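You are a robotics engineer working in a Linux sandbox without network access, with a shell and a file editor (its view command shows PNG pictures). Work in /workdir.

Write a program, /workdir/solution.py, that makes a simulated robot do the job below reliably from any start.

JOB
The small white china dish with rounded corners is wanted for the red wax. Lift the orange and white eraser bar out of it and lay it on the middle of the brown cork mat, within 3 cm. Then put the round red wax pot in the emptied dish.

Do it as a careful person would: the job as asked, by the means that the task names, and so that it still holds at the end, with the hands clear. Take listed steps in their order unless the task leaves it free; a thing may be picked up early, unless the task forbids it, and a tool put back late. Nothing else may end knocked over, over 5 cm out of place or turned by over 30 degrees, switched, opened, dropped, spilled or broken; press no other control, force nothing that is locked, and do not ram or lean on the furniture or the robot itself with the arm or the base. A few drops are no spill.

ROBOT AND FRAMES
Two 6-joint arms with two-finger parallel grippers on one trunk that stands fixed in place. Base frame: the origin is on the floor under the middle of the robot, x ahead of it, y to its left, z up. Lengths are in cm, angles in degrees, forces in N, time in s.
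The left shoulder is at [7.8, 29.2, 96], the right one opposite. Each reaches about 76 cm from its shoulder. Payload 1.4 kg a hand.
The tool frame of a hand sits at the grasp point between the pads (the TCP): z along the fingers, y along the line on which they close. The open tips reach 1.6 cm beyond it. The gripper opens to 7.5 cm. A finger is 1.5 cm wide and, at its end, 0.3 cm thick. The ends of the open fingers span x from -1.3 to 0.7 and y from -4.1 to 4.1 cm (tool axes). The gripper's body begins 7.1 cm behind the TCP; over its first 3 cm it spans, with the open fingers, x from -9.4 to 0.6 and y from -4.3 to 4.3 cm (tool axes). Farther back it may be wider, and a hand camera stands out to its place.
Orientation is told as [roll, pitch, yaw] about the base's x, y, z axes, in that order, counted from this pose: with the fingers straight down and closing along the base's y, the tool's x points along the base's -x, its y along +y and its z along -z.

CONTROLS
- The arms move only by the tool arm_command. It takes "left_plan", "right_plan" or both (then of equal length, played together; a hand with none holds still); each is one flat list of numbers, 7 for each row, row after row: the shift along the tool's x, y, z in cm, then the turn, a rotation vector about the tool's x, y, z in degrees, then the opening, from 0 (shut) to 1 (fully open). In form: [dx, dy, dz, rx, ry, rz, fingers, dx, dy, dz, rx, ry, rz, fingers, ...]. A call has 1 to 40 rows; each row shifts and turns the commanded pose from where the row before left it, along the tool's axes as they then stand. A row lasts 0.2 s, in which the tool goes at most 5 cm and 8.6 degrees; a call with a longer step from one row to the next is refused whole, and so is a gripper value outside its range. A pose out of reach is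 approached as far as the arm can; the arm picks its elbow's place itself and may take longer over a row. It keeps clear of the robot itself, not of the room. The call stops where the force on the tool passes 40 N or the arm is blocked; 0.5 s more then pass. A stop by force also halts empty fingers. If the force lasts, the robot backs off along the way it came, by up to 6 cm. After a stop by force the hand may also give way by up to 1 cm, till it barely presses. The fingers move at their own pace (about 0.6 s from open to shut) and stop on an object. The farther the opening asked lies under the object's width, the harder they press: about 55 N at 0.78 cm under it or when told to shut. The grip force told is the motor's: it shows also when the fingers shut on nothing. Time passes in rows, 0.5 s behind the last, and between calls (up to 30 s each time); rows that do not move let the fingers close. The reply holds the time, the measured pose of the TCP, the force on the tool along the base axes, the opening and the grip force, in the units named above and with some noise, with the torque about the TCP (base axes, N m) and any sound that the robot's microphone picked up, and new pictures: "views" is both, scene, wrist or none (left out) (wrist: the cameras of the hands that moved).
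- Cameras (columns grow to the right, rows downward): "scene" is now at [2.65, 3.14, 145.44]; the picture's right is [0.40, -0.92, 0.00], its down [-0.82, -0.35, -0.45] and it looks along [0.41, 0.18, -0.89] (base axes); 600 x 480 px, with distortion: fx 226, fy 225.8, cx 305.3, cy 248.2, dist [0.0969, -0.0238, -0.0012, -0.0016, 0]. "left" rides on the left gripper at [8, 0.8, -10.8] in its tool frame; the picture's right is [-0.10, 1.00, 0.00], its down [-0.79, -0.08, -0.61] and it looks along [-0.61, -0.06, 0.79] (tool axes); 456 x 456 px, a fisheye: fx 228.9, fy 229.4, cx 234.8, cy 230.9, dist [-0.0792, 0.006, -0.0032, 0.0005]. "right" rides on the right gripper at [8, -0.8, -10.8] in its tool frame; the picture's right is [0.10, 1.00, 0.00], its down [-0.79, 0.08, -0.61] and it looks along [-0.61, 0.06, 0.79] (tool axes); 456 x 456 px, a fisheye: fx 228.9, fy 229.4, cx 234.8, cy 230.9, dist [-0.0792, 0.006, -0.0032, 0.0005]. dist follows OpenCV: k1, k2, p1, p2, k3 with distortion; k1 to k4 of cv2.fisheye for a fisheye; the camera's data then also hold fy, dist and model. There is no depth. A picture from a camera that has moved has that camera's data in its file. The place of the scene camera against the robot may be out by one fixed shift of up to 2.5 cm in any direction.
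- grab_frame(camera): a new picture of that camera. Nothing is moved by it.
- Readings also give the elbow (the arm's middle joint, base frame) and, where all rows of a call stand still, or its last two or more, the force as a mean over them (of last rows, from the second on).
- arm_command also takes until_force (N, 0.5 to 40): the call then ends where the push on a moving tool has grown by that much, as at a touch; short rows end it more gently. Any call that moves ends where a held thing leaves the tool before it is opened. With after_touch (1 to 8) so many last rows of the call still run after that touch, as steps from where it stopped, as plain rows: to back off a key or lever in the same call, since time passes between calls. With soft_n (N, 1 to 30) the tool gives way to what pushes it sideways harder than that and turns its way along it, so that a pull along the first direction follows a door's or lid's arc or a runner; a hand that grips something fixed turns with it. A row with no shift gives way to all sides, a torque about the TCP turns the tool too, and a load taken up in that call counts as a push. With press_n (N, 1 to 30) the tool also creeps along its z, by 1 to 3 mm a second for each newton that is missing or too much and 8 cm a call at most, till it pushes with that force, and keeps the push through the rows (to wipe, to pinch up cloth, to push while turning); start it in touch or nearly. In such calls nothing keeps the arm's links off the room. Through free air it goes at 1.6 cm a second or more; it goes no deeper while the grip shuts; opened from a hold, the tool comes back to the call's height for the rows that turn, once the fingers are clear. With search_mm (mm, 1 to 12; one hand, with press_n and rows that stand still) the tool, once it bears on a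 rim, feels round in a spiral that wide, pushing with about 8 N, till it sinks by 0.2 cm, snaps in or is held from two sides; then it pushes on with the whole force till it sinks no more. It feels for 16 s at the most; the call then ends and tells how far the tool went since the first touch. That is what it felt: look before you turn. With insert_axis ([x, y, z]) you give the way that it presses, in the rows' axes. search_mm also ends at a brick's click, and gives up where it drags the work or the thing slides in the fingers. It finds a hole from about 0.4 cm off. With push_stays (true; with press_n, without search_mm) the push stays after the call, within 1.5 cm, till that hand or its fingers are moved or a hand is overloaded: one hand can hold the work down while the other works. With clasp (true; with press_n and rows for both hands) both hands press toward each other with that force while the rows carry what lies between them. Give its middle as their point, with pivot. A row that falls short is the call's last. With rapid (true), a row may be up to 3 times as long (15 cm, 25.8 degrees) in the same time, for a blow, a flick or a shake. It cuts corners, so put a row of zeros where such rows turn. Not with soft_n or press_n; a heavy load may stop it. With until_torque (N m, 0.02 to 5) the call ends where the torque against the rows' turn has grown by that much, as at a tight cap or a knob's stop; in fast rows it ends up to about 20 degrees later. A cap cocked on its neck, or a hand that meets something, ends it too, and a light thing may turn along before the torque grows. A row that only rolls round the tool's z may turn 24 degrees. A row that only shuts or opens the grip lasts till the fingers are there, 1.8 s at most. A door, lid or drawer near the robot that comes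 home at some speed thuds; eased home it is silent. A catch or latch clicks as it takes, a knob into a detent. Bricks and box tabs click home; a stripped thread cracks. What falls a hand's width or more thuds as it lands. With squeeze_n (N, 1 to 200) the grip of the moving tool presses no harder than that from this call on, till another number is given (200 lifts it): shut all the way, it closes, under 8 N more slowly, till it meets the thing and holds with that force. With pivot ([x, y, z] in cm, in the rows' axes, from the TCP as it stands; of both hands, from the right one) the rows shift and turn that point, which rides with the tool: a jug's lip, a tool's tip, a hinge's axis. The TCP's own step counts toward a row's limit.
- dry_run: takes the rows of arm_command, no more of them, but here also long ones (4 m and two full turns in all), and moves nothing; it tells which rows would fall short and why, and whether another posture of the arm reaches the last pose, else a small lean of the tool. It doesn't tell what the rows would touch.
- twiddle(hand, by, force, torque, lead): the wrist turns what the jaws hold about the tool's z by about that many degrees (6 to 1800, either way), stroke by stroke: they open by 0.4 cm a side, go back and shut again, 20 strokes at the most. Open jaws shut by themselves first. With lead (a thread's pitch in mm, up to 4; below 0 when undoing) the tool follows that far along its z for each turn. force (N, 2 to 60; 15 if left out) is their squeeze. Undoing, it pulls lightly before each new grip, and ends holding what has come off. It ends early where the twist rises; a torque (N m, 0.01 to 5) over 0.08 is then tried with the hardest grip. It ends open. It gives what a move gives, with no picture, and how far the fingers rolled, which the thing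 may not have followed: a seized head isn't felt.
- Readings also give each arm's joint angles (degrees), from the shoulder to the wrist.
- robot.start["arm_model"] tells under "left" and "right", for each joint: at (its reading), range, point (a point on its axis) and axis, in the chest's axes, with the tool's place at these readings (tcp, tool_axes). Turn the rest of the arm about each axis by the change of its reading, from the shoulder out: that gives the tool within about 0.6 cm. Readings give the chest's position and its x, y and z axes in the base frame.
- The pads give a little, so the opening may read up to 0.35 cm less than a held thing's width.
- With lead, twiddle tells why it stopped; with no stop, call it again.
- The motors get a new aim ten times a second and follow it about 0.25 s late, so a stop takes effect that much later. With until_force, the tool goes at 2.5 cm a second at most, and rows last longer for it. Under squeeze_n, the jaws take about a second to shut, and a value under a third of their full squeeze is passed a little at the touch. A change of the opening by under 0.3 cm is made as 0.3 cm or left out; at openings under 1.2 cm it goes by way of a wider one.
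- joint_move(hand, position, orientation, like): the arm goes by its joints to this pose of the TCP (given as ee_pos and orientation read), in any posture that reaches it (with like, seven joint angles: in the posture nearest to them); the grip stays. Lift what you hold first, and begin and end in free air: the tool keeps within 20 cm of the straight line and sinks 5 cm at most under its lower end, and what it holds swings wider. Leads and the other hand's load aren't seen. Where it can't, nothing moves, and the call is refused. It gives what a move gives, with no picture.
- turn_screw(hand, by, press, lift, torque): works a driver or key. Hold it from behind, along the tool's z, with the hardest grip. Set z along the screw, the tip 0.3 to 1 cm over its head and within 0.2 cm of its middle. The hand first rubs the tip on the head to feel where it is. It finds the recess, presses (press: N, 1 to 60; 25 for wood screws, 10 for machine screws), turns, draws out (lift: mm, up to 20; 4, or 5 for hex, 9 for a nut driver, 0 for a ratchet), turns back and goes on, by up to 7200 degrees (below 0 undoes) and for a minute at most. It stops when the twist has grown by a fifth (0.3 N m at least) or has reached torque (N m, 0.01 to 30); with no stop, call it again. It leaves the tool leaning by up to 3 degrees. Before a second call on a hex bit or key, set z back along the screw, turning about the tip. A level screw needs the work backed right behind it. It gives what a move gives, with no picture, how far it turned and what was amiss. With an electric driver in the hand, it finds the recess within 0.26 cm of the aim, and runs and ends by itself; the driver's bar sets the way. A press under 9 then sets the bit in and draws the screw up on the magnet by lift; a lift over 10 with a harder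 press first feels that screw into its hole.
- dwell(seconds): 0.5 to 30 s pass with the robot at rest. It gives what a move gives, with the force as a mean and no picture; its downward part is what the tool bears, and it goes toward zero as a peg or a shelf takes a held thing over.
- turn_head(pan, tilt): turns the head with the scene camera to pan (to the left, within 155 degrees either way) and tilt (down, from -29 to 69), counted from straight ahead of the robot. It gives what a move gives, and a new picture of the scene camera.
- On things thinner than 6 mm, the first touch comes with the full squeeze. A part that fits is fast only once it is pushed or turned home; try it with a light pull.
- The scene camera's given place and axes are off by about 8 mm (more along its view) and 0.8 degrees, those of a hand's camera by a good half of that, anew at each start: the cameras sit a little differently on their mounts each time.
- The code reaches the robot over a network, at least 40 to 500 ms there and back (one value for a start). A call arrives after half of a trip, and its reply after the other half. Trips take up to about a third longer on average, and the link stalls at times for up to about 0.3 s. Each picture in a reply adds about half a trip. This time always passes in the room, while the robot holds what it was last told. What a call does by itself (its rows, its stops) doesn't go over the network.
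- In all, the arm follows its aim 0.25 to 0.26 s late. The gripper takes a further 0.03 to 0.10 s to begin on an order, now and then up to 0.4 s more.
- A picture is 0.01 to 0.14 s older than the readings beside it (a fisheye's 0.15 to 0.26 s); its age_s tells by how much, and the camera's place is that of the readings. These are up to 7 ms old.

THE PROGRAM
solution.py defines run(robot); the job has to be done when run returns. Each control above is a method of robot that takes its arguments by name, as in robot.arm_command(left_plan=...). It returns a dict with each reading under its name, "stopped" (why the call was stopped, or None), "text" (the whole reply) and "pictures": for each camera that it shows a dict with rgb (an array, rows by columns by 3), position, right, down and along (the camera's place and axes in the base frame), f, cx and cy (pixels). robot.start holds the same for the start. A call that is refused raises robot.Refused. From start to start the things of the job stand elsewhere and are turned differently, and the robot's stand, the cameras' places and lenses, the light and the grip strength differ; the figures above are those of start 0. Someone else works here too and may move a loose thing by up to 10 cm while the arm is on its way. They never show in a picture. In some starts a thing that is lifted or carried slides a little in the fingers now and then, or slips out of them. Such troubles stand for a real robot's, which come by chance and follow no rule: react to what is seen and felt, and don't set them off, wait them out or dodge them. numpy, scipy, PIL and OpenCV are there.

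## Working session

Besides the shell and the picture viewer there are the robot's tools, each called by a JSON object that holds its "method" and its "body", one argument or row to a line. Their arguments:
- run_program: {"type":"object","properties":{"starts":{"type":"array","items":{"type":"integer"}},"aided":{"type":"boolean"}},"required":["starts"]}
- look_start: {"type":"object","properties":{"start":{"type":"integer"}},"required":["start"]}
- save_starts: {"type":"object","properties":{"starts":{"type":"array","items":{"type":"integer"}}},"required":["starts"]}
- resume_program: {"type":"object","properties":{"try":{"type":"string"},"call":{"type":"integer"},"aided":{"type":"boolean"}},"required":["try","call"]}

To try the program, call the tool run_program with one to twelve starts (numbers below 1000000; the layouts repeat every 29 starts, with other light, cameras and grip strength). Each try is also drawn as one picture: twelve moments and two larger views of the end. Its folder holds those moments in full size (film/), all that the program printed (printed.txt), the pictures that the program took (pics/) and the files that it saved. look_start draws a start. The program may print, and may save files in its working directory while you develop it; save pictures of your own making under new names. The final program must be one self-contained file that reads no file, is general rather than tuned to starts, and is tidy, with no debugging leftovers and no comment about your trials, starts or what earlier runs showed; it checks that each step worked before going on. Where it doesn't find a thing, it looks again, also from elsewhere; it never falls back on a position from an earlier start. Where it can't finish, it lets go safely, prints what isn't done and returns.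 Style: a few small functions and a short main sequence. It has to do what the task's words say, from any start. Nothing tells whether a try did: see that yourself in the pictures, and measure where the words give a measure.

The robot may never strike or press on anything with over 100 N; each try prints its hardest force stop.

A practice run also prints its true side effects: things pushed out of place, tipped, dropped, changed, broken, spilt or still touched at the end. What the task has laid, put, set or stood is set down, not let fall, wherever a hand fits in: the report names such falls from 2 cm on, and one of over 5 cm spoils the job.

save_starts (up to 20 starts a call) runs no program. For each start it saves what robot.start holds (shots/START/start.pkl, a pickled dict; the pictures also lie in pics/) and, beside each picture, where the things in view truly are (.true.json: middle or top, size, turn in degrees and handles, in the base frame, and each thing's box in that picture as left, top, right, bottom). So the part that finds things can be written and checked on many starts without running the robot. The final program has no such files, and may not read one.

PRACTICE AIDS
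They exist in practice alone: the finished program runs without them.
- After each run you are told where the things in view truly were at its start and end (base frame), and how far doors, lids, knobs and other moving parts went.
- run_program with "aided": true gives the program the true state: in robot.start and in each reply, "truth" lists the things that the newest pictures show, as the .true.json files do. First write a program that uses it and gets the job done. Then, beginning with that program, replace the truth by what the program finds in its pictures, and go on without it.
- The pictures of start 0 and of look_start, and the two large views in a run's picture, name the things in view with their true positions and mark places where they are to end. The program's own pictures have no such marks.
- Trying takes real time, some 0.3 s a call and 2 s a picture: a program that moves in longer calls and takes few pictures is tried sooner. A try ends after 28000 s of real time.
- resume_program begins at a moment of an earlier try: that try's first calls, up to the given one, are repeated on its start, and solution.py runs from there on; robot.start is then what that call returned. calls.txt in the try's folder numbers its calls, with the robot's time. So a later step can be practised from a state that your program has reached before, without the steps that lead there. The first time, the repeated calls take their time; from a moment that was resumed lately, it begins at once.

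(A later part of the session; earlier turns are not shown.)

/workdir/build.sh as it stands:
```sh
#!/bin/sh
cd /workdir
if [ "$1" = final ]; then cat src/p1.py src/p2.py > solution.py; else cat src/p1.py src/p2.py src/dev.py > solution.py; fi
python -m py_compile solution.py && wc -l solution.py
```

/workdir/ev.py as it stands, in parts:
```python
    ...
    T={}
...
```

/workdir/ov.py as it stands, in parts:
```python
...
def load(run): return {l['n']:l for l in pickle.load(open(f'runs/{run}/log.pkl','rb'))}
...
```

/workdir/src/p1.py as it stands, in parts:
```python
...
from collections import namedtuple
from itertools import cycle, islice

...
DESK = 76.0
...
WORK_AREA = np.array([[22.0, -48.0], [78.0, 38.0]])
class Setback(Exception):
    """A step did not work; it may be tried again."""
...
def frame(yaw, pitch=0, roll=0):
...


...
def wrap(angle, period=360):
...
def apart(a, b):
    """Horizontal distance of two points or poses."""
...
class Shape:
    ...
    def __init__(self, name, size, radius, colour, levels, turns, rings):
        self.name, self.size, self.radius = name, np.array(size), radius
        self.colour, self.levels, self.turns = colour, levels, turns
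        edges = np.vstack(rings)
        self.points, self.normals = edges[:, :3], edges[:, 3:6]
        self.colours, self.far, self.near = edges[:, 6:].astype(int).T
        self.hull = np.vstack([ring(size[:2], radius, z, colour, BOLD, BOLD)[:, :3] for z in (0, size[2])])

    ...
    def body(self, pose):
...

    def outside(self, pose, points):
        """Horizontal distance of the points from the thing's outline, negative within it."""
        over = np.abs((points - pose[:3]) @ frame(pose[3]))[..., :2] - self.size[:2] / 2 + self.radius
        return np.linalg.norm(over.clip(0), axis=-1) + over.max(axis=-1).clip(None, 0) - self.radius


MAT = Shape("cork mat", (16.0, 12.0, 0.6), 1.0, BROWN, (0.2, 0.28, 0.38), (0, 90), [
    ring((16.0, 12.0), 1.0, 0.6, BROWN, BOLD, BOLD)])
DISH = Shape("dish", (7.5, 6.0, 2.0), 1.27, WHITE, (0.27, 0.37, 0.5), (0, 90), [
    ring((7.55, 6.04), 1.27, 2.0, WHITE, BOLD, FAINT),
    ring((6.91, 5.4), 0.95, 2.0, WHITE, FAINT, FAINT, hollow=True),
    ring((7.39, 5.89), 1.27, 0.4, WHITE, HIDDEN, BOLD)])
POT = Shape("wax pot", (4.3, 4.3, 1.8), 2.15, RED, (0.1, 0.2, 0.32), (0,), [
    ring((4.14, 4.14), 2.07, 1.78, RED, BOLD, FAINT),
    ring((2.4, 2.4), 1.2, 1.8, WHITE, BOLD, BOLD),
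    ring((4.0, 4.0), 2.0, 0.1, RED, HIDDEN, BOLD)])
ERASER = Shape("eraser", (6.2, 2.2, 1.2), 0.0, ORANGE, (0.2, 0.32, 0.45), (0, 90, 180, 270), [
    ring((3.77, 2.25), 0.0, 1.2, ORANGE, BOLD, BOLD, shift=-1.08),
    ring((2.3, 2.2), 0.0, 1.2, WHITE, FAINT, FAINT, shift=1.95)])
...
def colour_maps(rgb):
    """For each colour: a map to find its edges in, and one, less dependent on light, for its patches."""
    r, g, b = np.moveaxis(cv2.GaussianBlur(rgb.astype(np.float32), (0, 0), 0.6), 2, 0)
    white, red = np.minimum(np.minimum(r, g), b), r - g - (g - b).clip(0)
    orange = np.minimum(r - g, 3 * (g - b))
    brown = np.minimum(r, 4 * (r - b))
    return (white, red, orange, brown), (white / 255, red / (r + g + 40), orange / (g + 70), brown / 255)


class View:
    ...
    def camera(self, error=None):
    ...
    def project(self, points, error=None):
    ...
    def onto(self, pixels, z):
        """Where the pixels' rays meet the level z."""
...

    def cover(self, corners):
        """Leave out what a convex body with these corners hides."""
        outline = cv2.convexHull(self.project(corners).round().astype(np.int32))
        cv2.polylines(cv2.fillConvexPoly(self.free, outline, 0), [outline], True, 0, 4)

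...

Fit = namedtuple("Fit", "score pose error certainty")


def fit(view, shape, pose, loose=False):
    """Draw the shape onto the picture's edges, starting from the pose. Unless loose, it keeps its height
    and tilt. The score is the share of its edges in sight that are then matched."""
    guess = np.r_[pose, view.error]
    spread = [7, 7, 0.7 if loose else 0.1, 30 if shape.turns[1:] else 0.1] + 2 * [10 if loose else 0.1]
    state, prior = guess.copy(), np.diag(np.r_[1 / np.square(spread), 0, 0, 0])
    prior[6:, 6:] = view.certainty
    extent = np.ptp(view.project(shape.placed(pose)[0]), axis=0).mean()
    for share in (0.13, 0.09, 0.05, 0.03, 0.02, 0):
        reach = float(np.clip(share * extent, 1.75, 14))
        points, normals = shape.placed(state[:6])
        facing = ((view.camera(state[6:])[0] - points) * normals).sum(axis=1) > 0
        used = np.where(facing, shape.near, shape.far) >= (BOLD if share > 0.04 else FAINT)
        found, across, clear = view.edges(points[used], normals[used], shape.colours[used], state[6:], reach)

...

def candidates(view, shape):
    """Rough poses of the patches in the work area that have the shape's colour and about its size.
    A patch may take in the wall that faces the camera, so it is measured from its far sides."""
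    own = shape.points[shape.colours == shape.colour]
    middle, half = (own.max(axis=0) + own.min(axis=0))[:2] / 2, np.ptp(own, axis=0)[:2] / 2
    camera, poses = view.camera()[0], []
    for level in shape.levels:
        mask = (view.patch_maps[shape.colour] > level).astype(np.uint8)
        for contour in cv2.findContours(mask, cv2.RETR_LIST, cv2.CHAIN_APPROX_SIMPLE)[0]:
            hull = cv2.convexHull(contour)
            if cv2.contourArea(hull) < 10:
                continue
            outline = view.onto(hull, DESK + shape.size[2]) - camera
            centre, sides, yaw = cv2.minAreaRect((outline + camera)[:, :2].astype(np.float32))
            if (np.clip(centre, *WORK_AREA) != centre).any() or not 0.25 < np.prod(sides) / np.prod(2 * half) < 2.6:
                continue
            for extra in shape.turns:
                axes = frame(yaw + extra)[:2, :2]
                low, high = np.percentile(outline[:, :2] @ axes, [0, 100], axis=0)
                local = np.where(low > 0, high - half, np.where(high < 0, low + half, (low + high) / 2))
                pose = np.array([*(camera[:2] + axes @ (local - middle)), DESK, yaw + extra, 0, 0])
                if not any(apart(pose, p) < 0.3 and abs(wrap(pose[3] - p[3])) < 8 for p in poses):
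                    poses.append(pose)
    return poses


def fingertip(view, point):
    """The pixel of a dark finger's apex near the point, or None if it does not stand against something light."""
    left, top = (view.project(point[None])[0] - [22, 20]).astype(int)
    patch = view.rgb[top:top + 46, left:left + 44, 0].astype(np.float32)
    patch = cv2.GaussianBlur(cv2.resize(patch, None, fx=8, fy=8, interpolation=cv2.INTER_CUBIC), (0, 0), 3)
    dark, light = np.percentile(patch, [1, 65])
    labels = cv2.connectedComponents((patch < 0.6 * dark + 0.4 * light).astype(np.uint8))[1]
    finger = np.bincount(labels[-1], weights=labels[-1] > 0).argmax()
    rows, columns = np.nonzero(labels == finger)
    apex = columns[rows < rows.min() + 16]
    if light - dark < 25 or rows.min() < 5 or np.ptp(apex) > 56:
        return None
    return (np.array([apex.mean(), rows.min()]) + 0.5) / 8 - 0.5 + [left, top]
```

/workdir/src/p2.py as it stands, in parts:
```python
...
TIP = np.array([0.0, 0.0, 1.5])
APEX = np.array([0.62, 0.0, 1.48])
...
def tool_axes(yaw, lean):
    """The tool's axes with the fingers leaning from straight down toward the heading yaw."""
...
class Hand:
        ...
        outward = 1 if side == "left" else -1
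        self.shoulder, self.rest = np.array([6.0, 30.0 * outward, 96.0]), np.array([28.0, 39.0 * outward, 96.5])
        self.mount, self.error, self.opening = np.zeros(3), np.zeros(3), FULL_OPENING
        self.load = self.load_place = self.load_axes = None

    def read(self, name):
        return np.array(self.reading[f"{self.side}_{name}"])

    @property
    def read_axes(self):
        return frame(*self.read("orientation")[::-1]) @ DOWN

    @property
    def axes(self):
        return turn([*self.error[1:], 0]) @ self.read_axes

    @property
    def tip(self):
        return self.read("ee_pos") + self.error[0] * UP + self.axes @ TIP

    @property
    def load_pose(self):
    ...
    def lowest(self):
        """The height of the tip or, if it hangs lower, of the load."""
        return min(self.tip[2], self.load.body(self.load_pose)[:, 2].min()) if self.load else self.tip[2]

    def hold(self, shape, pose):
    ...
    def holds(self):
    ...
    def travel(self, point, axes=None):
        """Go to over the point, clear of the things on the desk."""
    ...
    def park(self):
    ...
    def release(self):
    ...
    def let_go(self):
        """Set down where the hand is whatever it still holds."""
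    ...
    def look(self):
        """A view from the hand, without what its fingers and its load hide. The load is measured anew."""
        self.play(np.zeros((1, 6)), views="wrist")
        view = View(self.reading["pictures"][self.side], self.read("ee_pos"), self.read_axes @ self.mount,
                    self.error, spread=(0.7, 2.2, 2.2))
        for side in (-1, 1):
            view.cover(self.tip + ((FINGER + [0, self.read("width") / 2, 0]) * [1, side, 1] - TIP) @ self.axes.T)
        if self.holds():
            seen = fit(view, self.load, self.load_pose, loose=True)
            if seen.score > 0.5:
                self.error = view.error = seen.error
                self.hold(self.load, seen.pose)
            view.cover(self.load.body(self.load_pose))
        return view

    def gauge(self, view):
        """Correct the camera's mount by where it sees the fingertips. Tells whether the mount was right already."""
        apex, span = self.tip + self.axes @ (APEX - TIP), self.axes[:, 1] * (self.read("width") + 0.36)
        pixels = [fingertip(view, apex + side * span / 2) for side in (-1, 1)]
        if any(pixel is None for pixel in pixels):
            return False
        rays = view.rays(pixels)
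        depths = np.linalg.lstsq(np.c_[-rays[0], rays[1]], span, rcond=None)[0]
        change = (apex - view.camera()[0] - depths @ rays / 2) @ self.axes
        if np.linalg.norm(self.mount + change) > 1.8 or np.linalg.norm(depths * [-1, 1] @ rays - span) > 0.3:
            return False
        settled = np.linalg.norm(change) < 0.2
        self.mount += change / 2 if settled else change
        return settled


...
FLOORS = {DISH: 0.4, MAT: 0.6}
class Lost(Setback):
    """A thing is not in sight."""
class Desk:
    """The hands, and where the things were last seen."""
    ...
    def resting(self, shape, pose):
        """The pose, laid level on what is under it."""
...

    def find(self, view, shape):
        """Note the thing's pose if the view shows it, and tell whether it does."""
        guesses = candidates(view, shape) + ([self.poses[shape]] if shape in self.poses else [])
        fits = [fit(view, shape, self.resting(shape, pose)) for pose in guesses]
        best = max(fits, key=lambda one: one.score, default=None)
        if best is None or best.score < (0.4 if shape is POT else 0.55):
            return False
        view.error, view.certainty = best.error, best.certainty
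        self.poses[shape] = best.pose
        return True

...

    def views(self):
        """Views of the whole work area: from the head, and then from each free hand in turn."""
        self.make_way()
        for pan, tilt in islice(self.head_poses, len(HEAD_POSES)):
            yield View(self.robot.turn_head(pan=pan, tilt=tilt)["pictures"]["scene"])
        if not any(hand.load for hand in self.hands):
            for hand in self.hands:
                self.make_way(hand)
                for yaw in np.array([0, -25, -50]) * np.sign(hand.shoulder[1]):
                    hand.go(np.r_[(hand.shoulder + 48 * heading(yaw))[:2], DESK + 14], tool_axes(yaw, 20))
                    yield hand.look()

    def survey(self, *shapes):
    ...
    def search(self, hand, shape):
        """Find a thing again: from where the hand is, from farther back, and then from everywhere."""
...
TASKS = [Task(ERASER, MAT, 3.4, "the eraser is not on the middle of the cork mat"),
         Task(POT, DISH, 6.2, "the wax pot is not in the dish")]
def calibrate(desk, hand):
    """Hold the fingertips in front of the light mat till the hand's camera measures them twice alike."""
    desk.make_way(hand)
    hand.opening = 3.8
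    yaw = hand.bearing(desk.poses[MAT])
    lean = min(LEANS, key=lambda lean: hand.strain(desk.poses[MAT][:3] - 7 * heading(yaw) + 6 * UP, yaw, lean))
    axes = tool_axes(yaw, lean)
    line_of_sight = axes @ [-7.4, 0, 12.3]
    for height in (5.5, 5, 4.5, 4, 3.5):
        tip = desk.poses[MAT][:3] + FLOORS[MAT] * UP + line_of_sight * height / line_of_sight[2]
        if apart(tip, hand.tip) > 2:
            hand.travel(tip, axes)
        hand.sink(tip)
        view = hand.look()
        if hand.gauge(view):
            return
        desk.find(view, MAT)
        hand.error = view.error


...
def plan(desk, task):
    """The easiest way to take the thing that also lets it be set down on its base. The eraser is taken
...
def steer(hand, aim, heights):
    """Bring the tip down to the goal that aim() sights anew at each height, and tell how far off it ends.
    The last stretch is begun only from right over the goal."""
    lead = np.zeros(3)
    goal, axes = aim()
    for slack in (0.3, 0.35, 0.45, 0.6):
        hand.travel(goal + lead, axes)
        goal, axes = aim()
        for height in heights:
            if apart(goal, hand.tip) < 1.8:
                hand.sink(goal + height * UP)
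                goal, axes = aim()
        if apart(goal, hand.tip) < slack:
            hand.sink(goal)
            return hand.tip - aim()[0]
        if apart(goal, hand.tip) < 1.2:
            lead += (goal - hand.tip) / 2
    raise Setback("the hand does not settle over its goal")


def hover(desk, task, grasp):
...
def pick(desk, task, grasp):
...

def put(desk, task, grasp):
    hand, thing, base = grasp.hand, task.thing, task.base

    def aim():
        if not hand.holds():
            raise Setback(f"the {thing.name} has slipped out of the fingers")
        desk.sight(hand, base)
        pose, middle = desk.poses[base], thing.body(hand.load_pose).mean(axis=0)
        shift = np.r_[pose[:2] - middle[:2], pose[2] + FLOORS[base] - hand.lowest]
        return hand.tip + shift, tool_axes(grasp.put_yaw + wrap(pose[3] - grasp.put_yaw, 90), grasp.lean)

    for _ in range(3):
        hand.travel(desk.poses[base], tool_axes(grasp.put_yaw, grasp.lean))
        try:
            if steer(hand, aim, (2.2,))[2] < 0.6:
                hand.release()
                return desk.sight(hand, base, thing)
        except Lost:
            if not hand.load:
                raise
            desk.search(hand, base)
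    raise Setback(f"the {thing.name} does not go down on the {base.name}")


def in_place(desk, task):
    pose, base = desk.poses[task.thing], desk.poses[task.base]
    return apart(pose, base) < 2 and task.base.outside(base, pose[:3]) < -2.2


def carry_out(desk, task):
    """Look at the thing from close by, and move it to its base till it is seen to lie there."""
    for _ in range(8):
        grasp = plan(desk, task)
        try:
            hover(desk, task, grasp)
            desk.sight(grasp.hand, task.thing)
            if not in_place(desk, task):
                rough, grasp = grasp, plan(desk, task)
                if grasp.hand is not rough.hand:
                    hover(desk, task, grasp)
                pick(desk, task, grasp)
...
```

View /workdir/v/o.png

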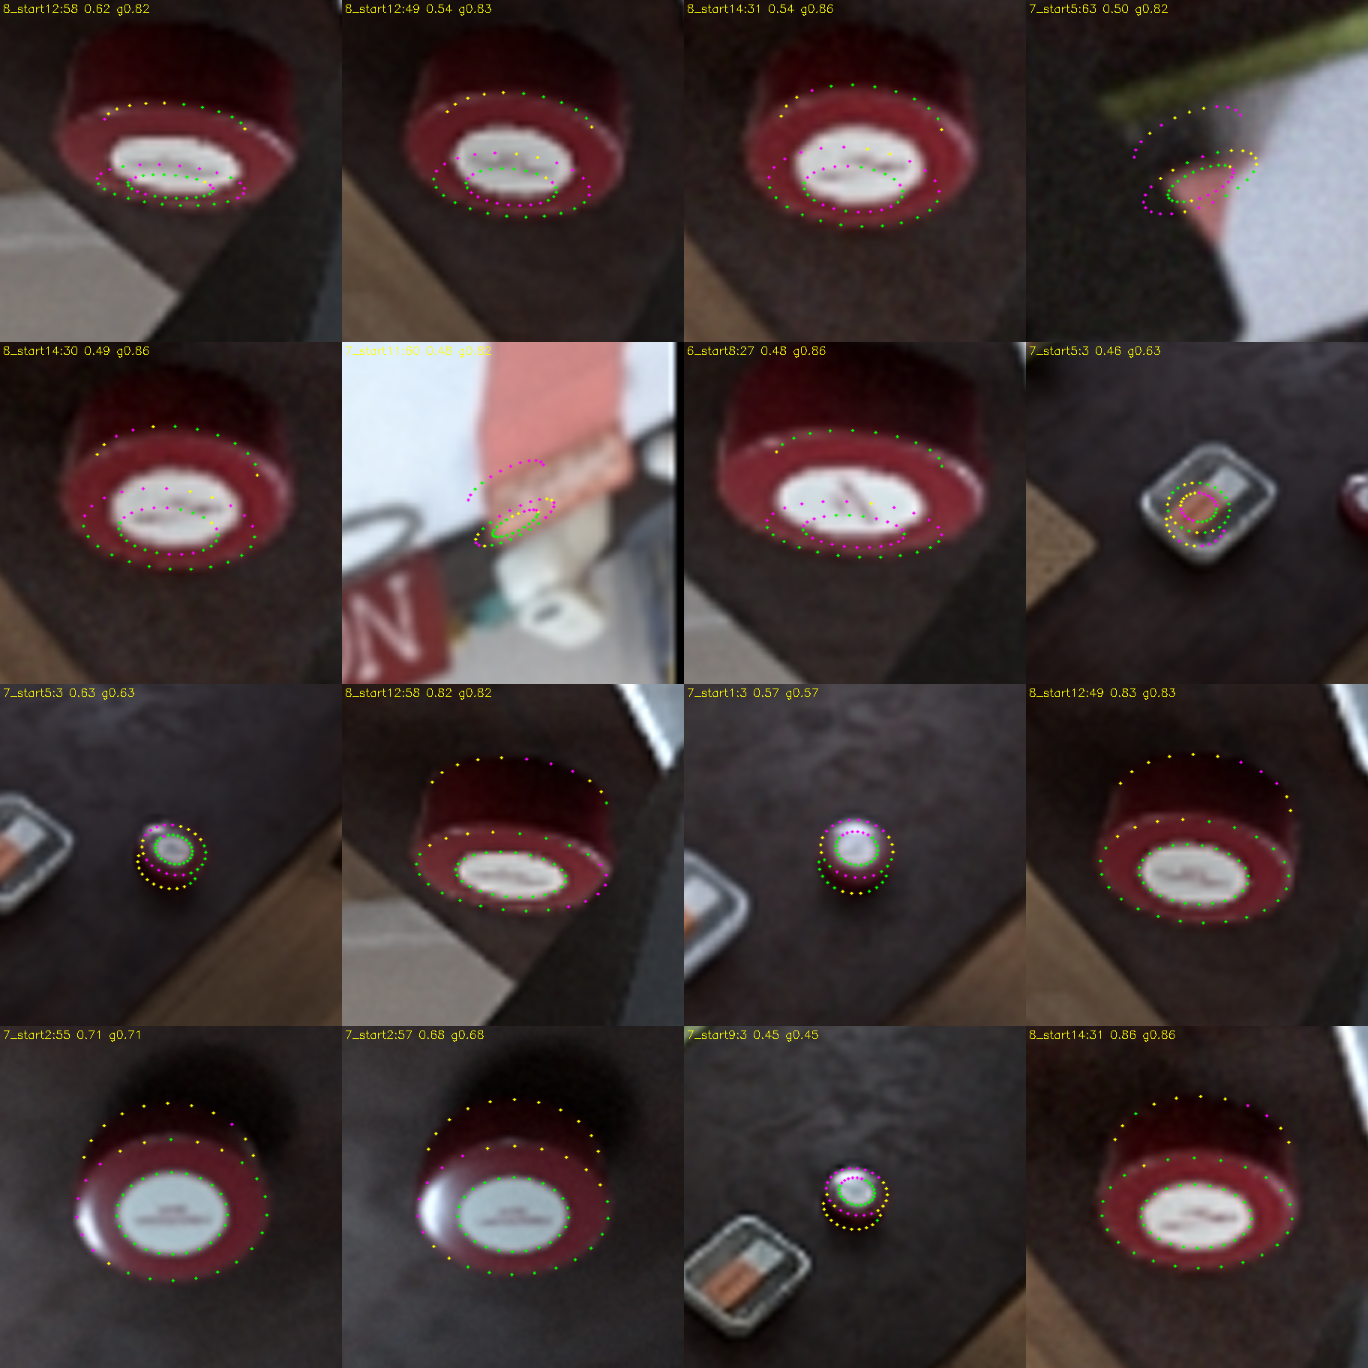

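```bash
cd /workdir && for g in "2,2" "3,2" "2.5,1.5"; do cat vE.py > vF.py; cat >> vF.py <<E
def colour_maps(rgb):
    r, g, b = np.moveaxis(cv2.GaussianBlur(rgb.astype(np.float32), (0, 0), 0.6), 2, 0)
    G,K=$g
    white, red = np.minimum(np.minimum(r, g), b), r - g - K * (g - b).clip(0)
    orange = np.minimum(r - g, 3 * (g - b))
    brown = np.minimum(r, 4 * (r - b))
    return (white, G * red.clip(0), orange, brown), (white / 255, red / (r + g + 40), orange / (g + 70), brown / 255)
E
echo $g; VAR=vF.py ONLY=pot ALL=1 python bench.py; done
```

```text
2,2
wax pot  scene     21 good [0.59 0.61 0.65 0.8 ] bad [0.   0.17 0.36] far [0.17 0.36] lost 0 close 0
wax pot  near hi  162 good [0.61 0.72 0.84 0.91] bad [0.   0.39 0.65] far [0.37 0.65] lost 0 close 0
wax pot  near lo   35 good [0.55 0.55 0.6  0.77] bad [0.26 0.42 0.49] far [0.41 0.45] lost 0 close 0
wax pot  far       30 good [0.71 0.76 0.82 0.9 ] bad [0.   0.34 0.44] far [0.06 0.13] lost 0 close 0
3,2
wax pot  scene     21 good [0.61 0.62 0.64 0.83] bad [0.   0.25 0.39] far [0.25 0.39] lost 0 close 0
wax pot  near hi  162 good [0.7  0.8  0.87 0.93] bad [0.   0.43 0.67] far [0.37 0.67] lost 0 close 0
wax pot  near lo   35 good [0.59 0.59 0.63 0.82] bad [0.31 0.45 0.53] far [0.44 0.5 ] lost 0 close 0
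wax pot  far       30 good [0.77 0.83 0.89 0.94] bad [0.   0.37 0.47] far [0.1  0.19] lost 0 close 0
2.5,1.5
wax pot  scene     21 good [0.6  0.61 0.63 0.82] bad [0.11 0.22 0.35] far [0.22 0.35] lost 0 close 0
wax pot  near hi  162 good [0.66 0.78 0.86 0.93] bad [0.07 0.4  0.65] far [0.38 0.65] lost 0 close 0
wax pot  near lo   35 good [0.58 0.59 0.62 0.8 ] bad [0.23 0.49 0.66] far [0.46 0.66] lost 1 close 2
wax pot  far       30 good [0.75 0.79 0.86 0.92] bad [0.04 0.25 0.43] far [0.12 0.15] lost 0 close 0
```

```bash
cd /workdir && cp src/p1.py src/p1_v2.py && cp src/p2.py src/p2_v2.py && python - <<'E'
s=open('src/p1.py').read()
def rep(a,b):
    global s
    assert s.count(a)==1,a
    s=s.replace(a,b)
rep("""    white, red = np.minimum(np.minimum(r, g), b), r - g - (g - b).clip(0)
""","""    white = np.minimum(np.minimum(r, g), b)
    red = (r - g - 2 * (g - b).clip(0)).clip(0)
""")
rep("return (white, red, orange, brown),","return (white, 3 * red, orange, brown),")
a=s.index('def candidates(');b=s.index('def fingertip(')
s=s[:a]+'''def patches(view, shape):
    """The outlines, middles and yaws of the patches that have the shape's colour and about its size."""
    area = np.ptp(shape.coloured, axis=0)[:2].prod()
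    for level in shape.levels:
        mask = (view.patch_maps[shape.colour] > level).astype(np.uint8)
        for contour in cv2.findContours(mask, cv2.RETR_LIST, cv2.CHAIN_APPROX_SIMPLE)[0]:
            outline = cv2.convexHull(contour)[:, 0]
            if cv2.contourArea(outline) >= 10:
                flat = view.onto(outline, DESK + shape.size[2])[:, :2]
                middle, sides, yaw = cv2.minAreaRect(flat.astype(np.float32))
                if view.within_range(middle) and 0.25 < np.prod(sides) / area < 2.6:
                    yield outline, middle, yaw


def candidates(view, shape):
    """Rough poses for the shape. A patch may be its top alone or take in its walls, so both are tried."""
    parts = shape.coloured[shape.coloured[:, 2] > 0.9 * shape.size[2]], shape.coloured
    poses = []
    for (outline, middle, yaw), extra, part in product(patches(view, shape), shape.turns, parts):
        pose = np.array([*middle, DESK, yaw + extra, 0, 0])
        for _ in range(2):
            drawn = view.project(part @ frame(pose[3]).T + pose[:3])
            centres = [(pixels.min(axis=0) + pixels.max(axis=0)) / 2 for pixels in (outline, drawn)]
            pose[:3] += np.subtract(*view.onto(centres, DESK + shape.size[2]))
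        if not any(shape.agree(pose, other, 0.3, 8) for other in poses):
            poses.append(pose)
    return poses


'''+s[b:]
rep("from itertools import cycle, islice","from itertools import cycle, islice, product")
rep("""        self.hull = np.vstack""","""        self.coloured = self.points[self.colours == colour]
        self.hull = np.vstack""")
rep("""    def outside(self""","""    def agree(self, a, b, distance, angle):
        \"\"\"Whether two poses of the thing look alike to within that distance and angle.\"\"\"
        return apart(a, b) < distance and (self.turns == (0,) or abs(wrap(a[3] - b[3], 90 * len(self.turns))) < angle)

    def outside(self""")
rep("""    def cover(self""","""    def within_range(self, point):
        \"\"\"A hand's camera is trusted only near the hand, the head's over the whole work area.\"\"\"
        return apart(point, self.pivot) < 18 if self.fisheye else (np.clip(point, *WORK_AREA) == point).all()

    def cover(self""")
rep('''def fit(view, shape, pose, loose=False):
    """Draw the shape onto the picture's edges, starting from the pose. Unless loose, it keeps its height
    and tilt. The score is the share of its edges in sight that are then matched."""
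    guess = np.r_[pose, view.error]
    spread = [7, 7, 0.7 if loose else 0.1, 30 if shape.turns[1:] else 0.1] + 2 * [10 if loose else 0.1]
    state, prior = guess.copy(), np.diag(np.r_[1 / np.square(spread), 0, 0, 0])
''','''def fit(view, shape, pose, slack=LYING):
    """Draw the shape onto the picture's edges, starting from the pose, which may be off by about the slack.
    The score is the share of its edges in sight that are then matched."""
    guess = np.r_[pose, view.error]
    spread = np.minimum(slack, [np.inf] * 3 + [0.1 if shape.turns == (0,) else np.inf] + [np.inf] * 2)
    state, prior = guess.copy(), np.diag(np.r_[1 / np.square(spread), 0, 0, 0])
''')
rep('''    spread = np.minimum(slack, [np.inf] * 3 + [0.1 if shape.turns == (0,) else np.inf] + [np.inf] * 2)
    state, prior = guess.copy(), np.diag(np.r_[1 / np.square(spread), 0, 0, 0])
    prior[6:, 6:] = view.certainty
''','''    state, prior = guess.copy(), np.diag(np.r_[1 / np.square(slack), 0, 0, 0])
    prior[6:, 6:] = view.certainty
    prior[3, 3] += 100 * shape.round
''')
rep("(self.turns == (0,) or abs","(self.round or abs")
rep("self.colour, self.levels, self.turns = colour, levels, turns","self.colour, self.levels, self.turns, self.round = colour, levels, turns, len(turns) == 1")
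rep('''Fit = namedtuple("Fit", "score pose error certainty")
''','''Fit = namedtuple("Fit", "score pose error certainty")
LYING, HELD = (7, 7, 0.1, 30, 0.1, 0.1), (0.05, 0.05, 0.7, 0.5, 8, 8)
''')
open('src/p1.py','w').write(s)

s=open('src/p2.py').read()
rep('''        """The height of the tip or, if it hangs lower, of the load."""
        return min(self.tip[2], self.load.body(self.load_pose)[:, 2].min()) if self.load else self.tip[2]
''','''        """The height of the fingers' ends or, if it hangs lower, of the load."""
        return min([self.apex[2], *(self.load.body(self.load_pose)[:, 2] if self.load else [])])
''')
rep('''    @property
    def load_pose(self):''','''    @property
    def apex(self):
        return self.tip + self.axes @ (APEX - TIP)

    @property
    def load_pose(self):''')
rep('''        """A view from the hand, without what its fingers and its load hide. The load is measured anew."""
''','''        """A view from the hand, without what its fingers and its load hide. It also measures how far the
        load has sagged or tipped in the fingers."""
''')
rep('''            seen = fit(view, self.load, self.load_pose, loose=True)
            if seen.score > 0.5:
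                self.error = view.error = seen.error
                self.hold(self.load, seen.pose)
''','''            seen = fit(view, self.load, self.load_pose, HELD)
            if seen.score > 0.5:
                self.error = view.error = seen.error
                self.hold(self.load, np.where([0, 0, 1, 0, 1, 1], seen.pose, self.load_pose))
''')
rep("apex, span = self.tip + self.axes @ (APEX - TIP), self.axes","apex, span = self.apex, self.axes")
a=s.index('    def find(self');b=s.index('    def views(self')
s=s[:a]+'''    def find(self, view, shape, last=None):
        """Note the thing's pose if the view shows it, and tell whether it does.
        If its last pose is given, it takes a clearly better match to place it elsewhere."""
        def merit(one):
            return one.score - 0.2 * (last is not None and not shape.agree(one.pose, last, 5, 20))

        guesses = candidates(view, shape) + ([] if last is None else [last])
        best = max((fit(view, shape, self.resting(shape, pose)) for pose in guesses), key=merit, default=None)
        if best is None or merit(best) < 0.55:
            return False
        view.error, view.certainty = best.error, best.certainty
        self.poses[shape] = best.pose
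        return True

    def sight(self, hand, *wanted):
        """Find the things with the hand's camera. The dish and the mat, if near, steady the measurement."""
        view = hand.look()
        for shape in (DISH, MAT, ERASER, POT):
            if shape in wanted or (shape in FLOORS and apart(self.poses[shape], hand.tip) < 10):
                if not self.find(view, shape, self.poses[shape]) and shape in wanted:
                    raise Lost(f"the {shape.name} is not in sight")
        hand.error = view.error

'''+s[b:]
rep("        desk.find(view, MAT)\n","        desk.find(view, MAT, desk.poses[MAT])\n")
rep("            return hand.tip - aim()[0]\n","            return hand.tip - goal\n")
a=s.index('def put(desk')
s=s[:a]+'''def put(desk, task, grasp):
    hand, thing, base = grasp.hand, task.thing, task.base

    def aim():
        if not hand.holds():
            raise Setback(f"the {thing.name} has slipped out of the fingers")
        try:
            desk.sight(hand, base)
        except Lost:
            desk.search(hand, base)
        pose, middle = desk.poses[base], thing.body(hand.load_pose).mean(axis=0)
        shift = np.r_[pose[:2] - middle[:2], pose[2] + FLOORS[base] - hand.lowest]
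        return hand.tip + shift, tool_axes(grasp.put_yaw + wrap(pose[3] - grasp.put_yaw, 90), grasp.lean)

    hand.travel(desk.poses[base], tool_axes(grasp.put_yaw, grasp.lean))
    if steer(hand, aim, (2.2,))[2] > 0.7:
        raise Setback(f"the {thing.name} does not go down on the {base.name}")
    desk.poses[thing] = hand.load_pose
    hand.release()
    desk.sight(hand, base, thing)


def recover(desk, task, grasp):
    """Set down what the hand still holds, clear of the dish's rim, and find the thing again."""
    if grasp.hand.holds() and task.base is DISH:
        grasp.hand.travel(desk.poses[task.thing], tool_axes(grasp.yaw, grasp.lean))
    grasp.hand.let_go()
    desk.search(grasp.hand, task.thing)


def in_place(desk, task):
    pose, base = desk.poses.get(task.thing), desk.poses.get(task.base)
    if pose is None or base is None:
        return False
    return apart(pose, base) < 2 and task.base.outside(base, pose[:3]) < -2.2


def carry_out(desk, task):
    """Look at the thing from close by, and move it to its base till it is seen to lie there."""
    grasp = None
    for _ in range(8):
        try:
            if grasp:
                recover(desk, task, grasp)
            grasp = rough = plan(desk, task)
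            hover(desk, task, grasp)
            desk.sight(grasp.hand, task.thing)
            if not in_place(desk, task):
                grasp = plan(desk, task)
                if grasp.hand is not rough.hand:
                    hover(desk, task, grasp)
                pick(desk, task, grasp)
                put(desk, task, grasp)
            if in_place(desk, task):
                return
        except Setback as why:
            print(f"Trying again: {why}.")
    raise Setback(f"no try with the {task.thing.name} worked")


def withdraw(robot, hand):
    try:
        hand.let_go()
        hand.park()
    except (Setback, robot.Refused) as why:
        print(f"The {hand.side} hand is not drawn back: {why}.")


def run(robot):
    desk = Desk(robot)
    try:
        desk.survey(DISH, MAT, ERASER, POT)
        for hand in desk.hands:
            calibrate(desk, hand)
        for task in TASKS:
            carry_out(desk, task)
        desk.survey(DISH, MAT, ERASER, POT)
        for task in TASKS:
            if not in_place(desk, task):
                carry_out(desk, task)
    except (Setback, robot.Refused) as why:
        print(f"Stopped: {why}.", *(f"Not done: {task.words}." for task in TASKS if not in_place(desk, task)))
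    for hand in desk.hands:
        withdraw(robot, hand)
'''
open('src/p2.py','w').write(s)
E
./build.sh; unset VAR ONLY; python bench.py
```

```text
795 solution.py
cork mat scene     20 good [1. 1. 1. 1.] bad [0.47 0.58 0.61] far [0.53 0.61] lost 0 close 0
cork mat near hi  142 good [0.   0.92 0.94 1.  ] bad [0.53 0.65 0.79] far [0.32 0.79] lost 1 close 1
dish     scene      9 good [0.69 0.69 0.71 0.73] bad [0.48 0.54 0.55] far [0.29 0.35] lost 0 close 0
dish     near hi  205 good [0.18 0.66 0.73 0.94] bad [0.53 0.7  0.78] far [0.37 0.55] lost 3 close 7
wax pot  scene     21 good [0.61 0.62 0.64 0.81] bad [0.   0.25 0.39] far [0.25 0.39] lost 0 close 0
wax pot  near hi  162 good [0.7  0.8  0.86 0.93] bad [0.   0.38 0.67] far [0.18 0.67] lost 0 close 0
eraser   scene     21 good [0.91 0.92 0.95 0.99] bad [0.66 0.7  0.78] far [0.38 0.39] lost 0 close 0
eraser   near hi  100 good [0.88 0.91 0.97 1.  ] bad [0.62 0.68 0.72] far [0.18 0.24] lost 0 close 0
```

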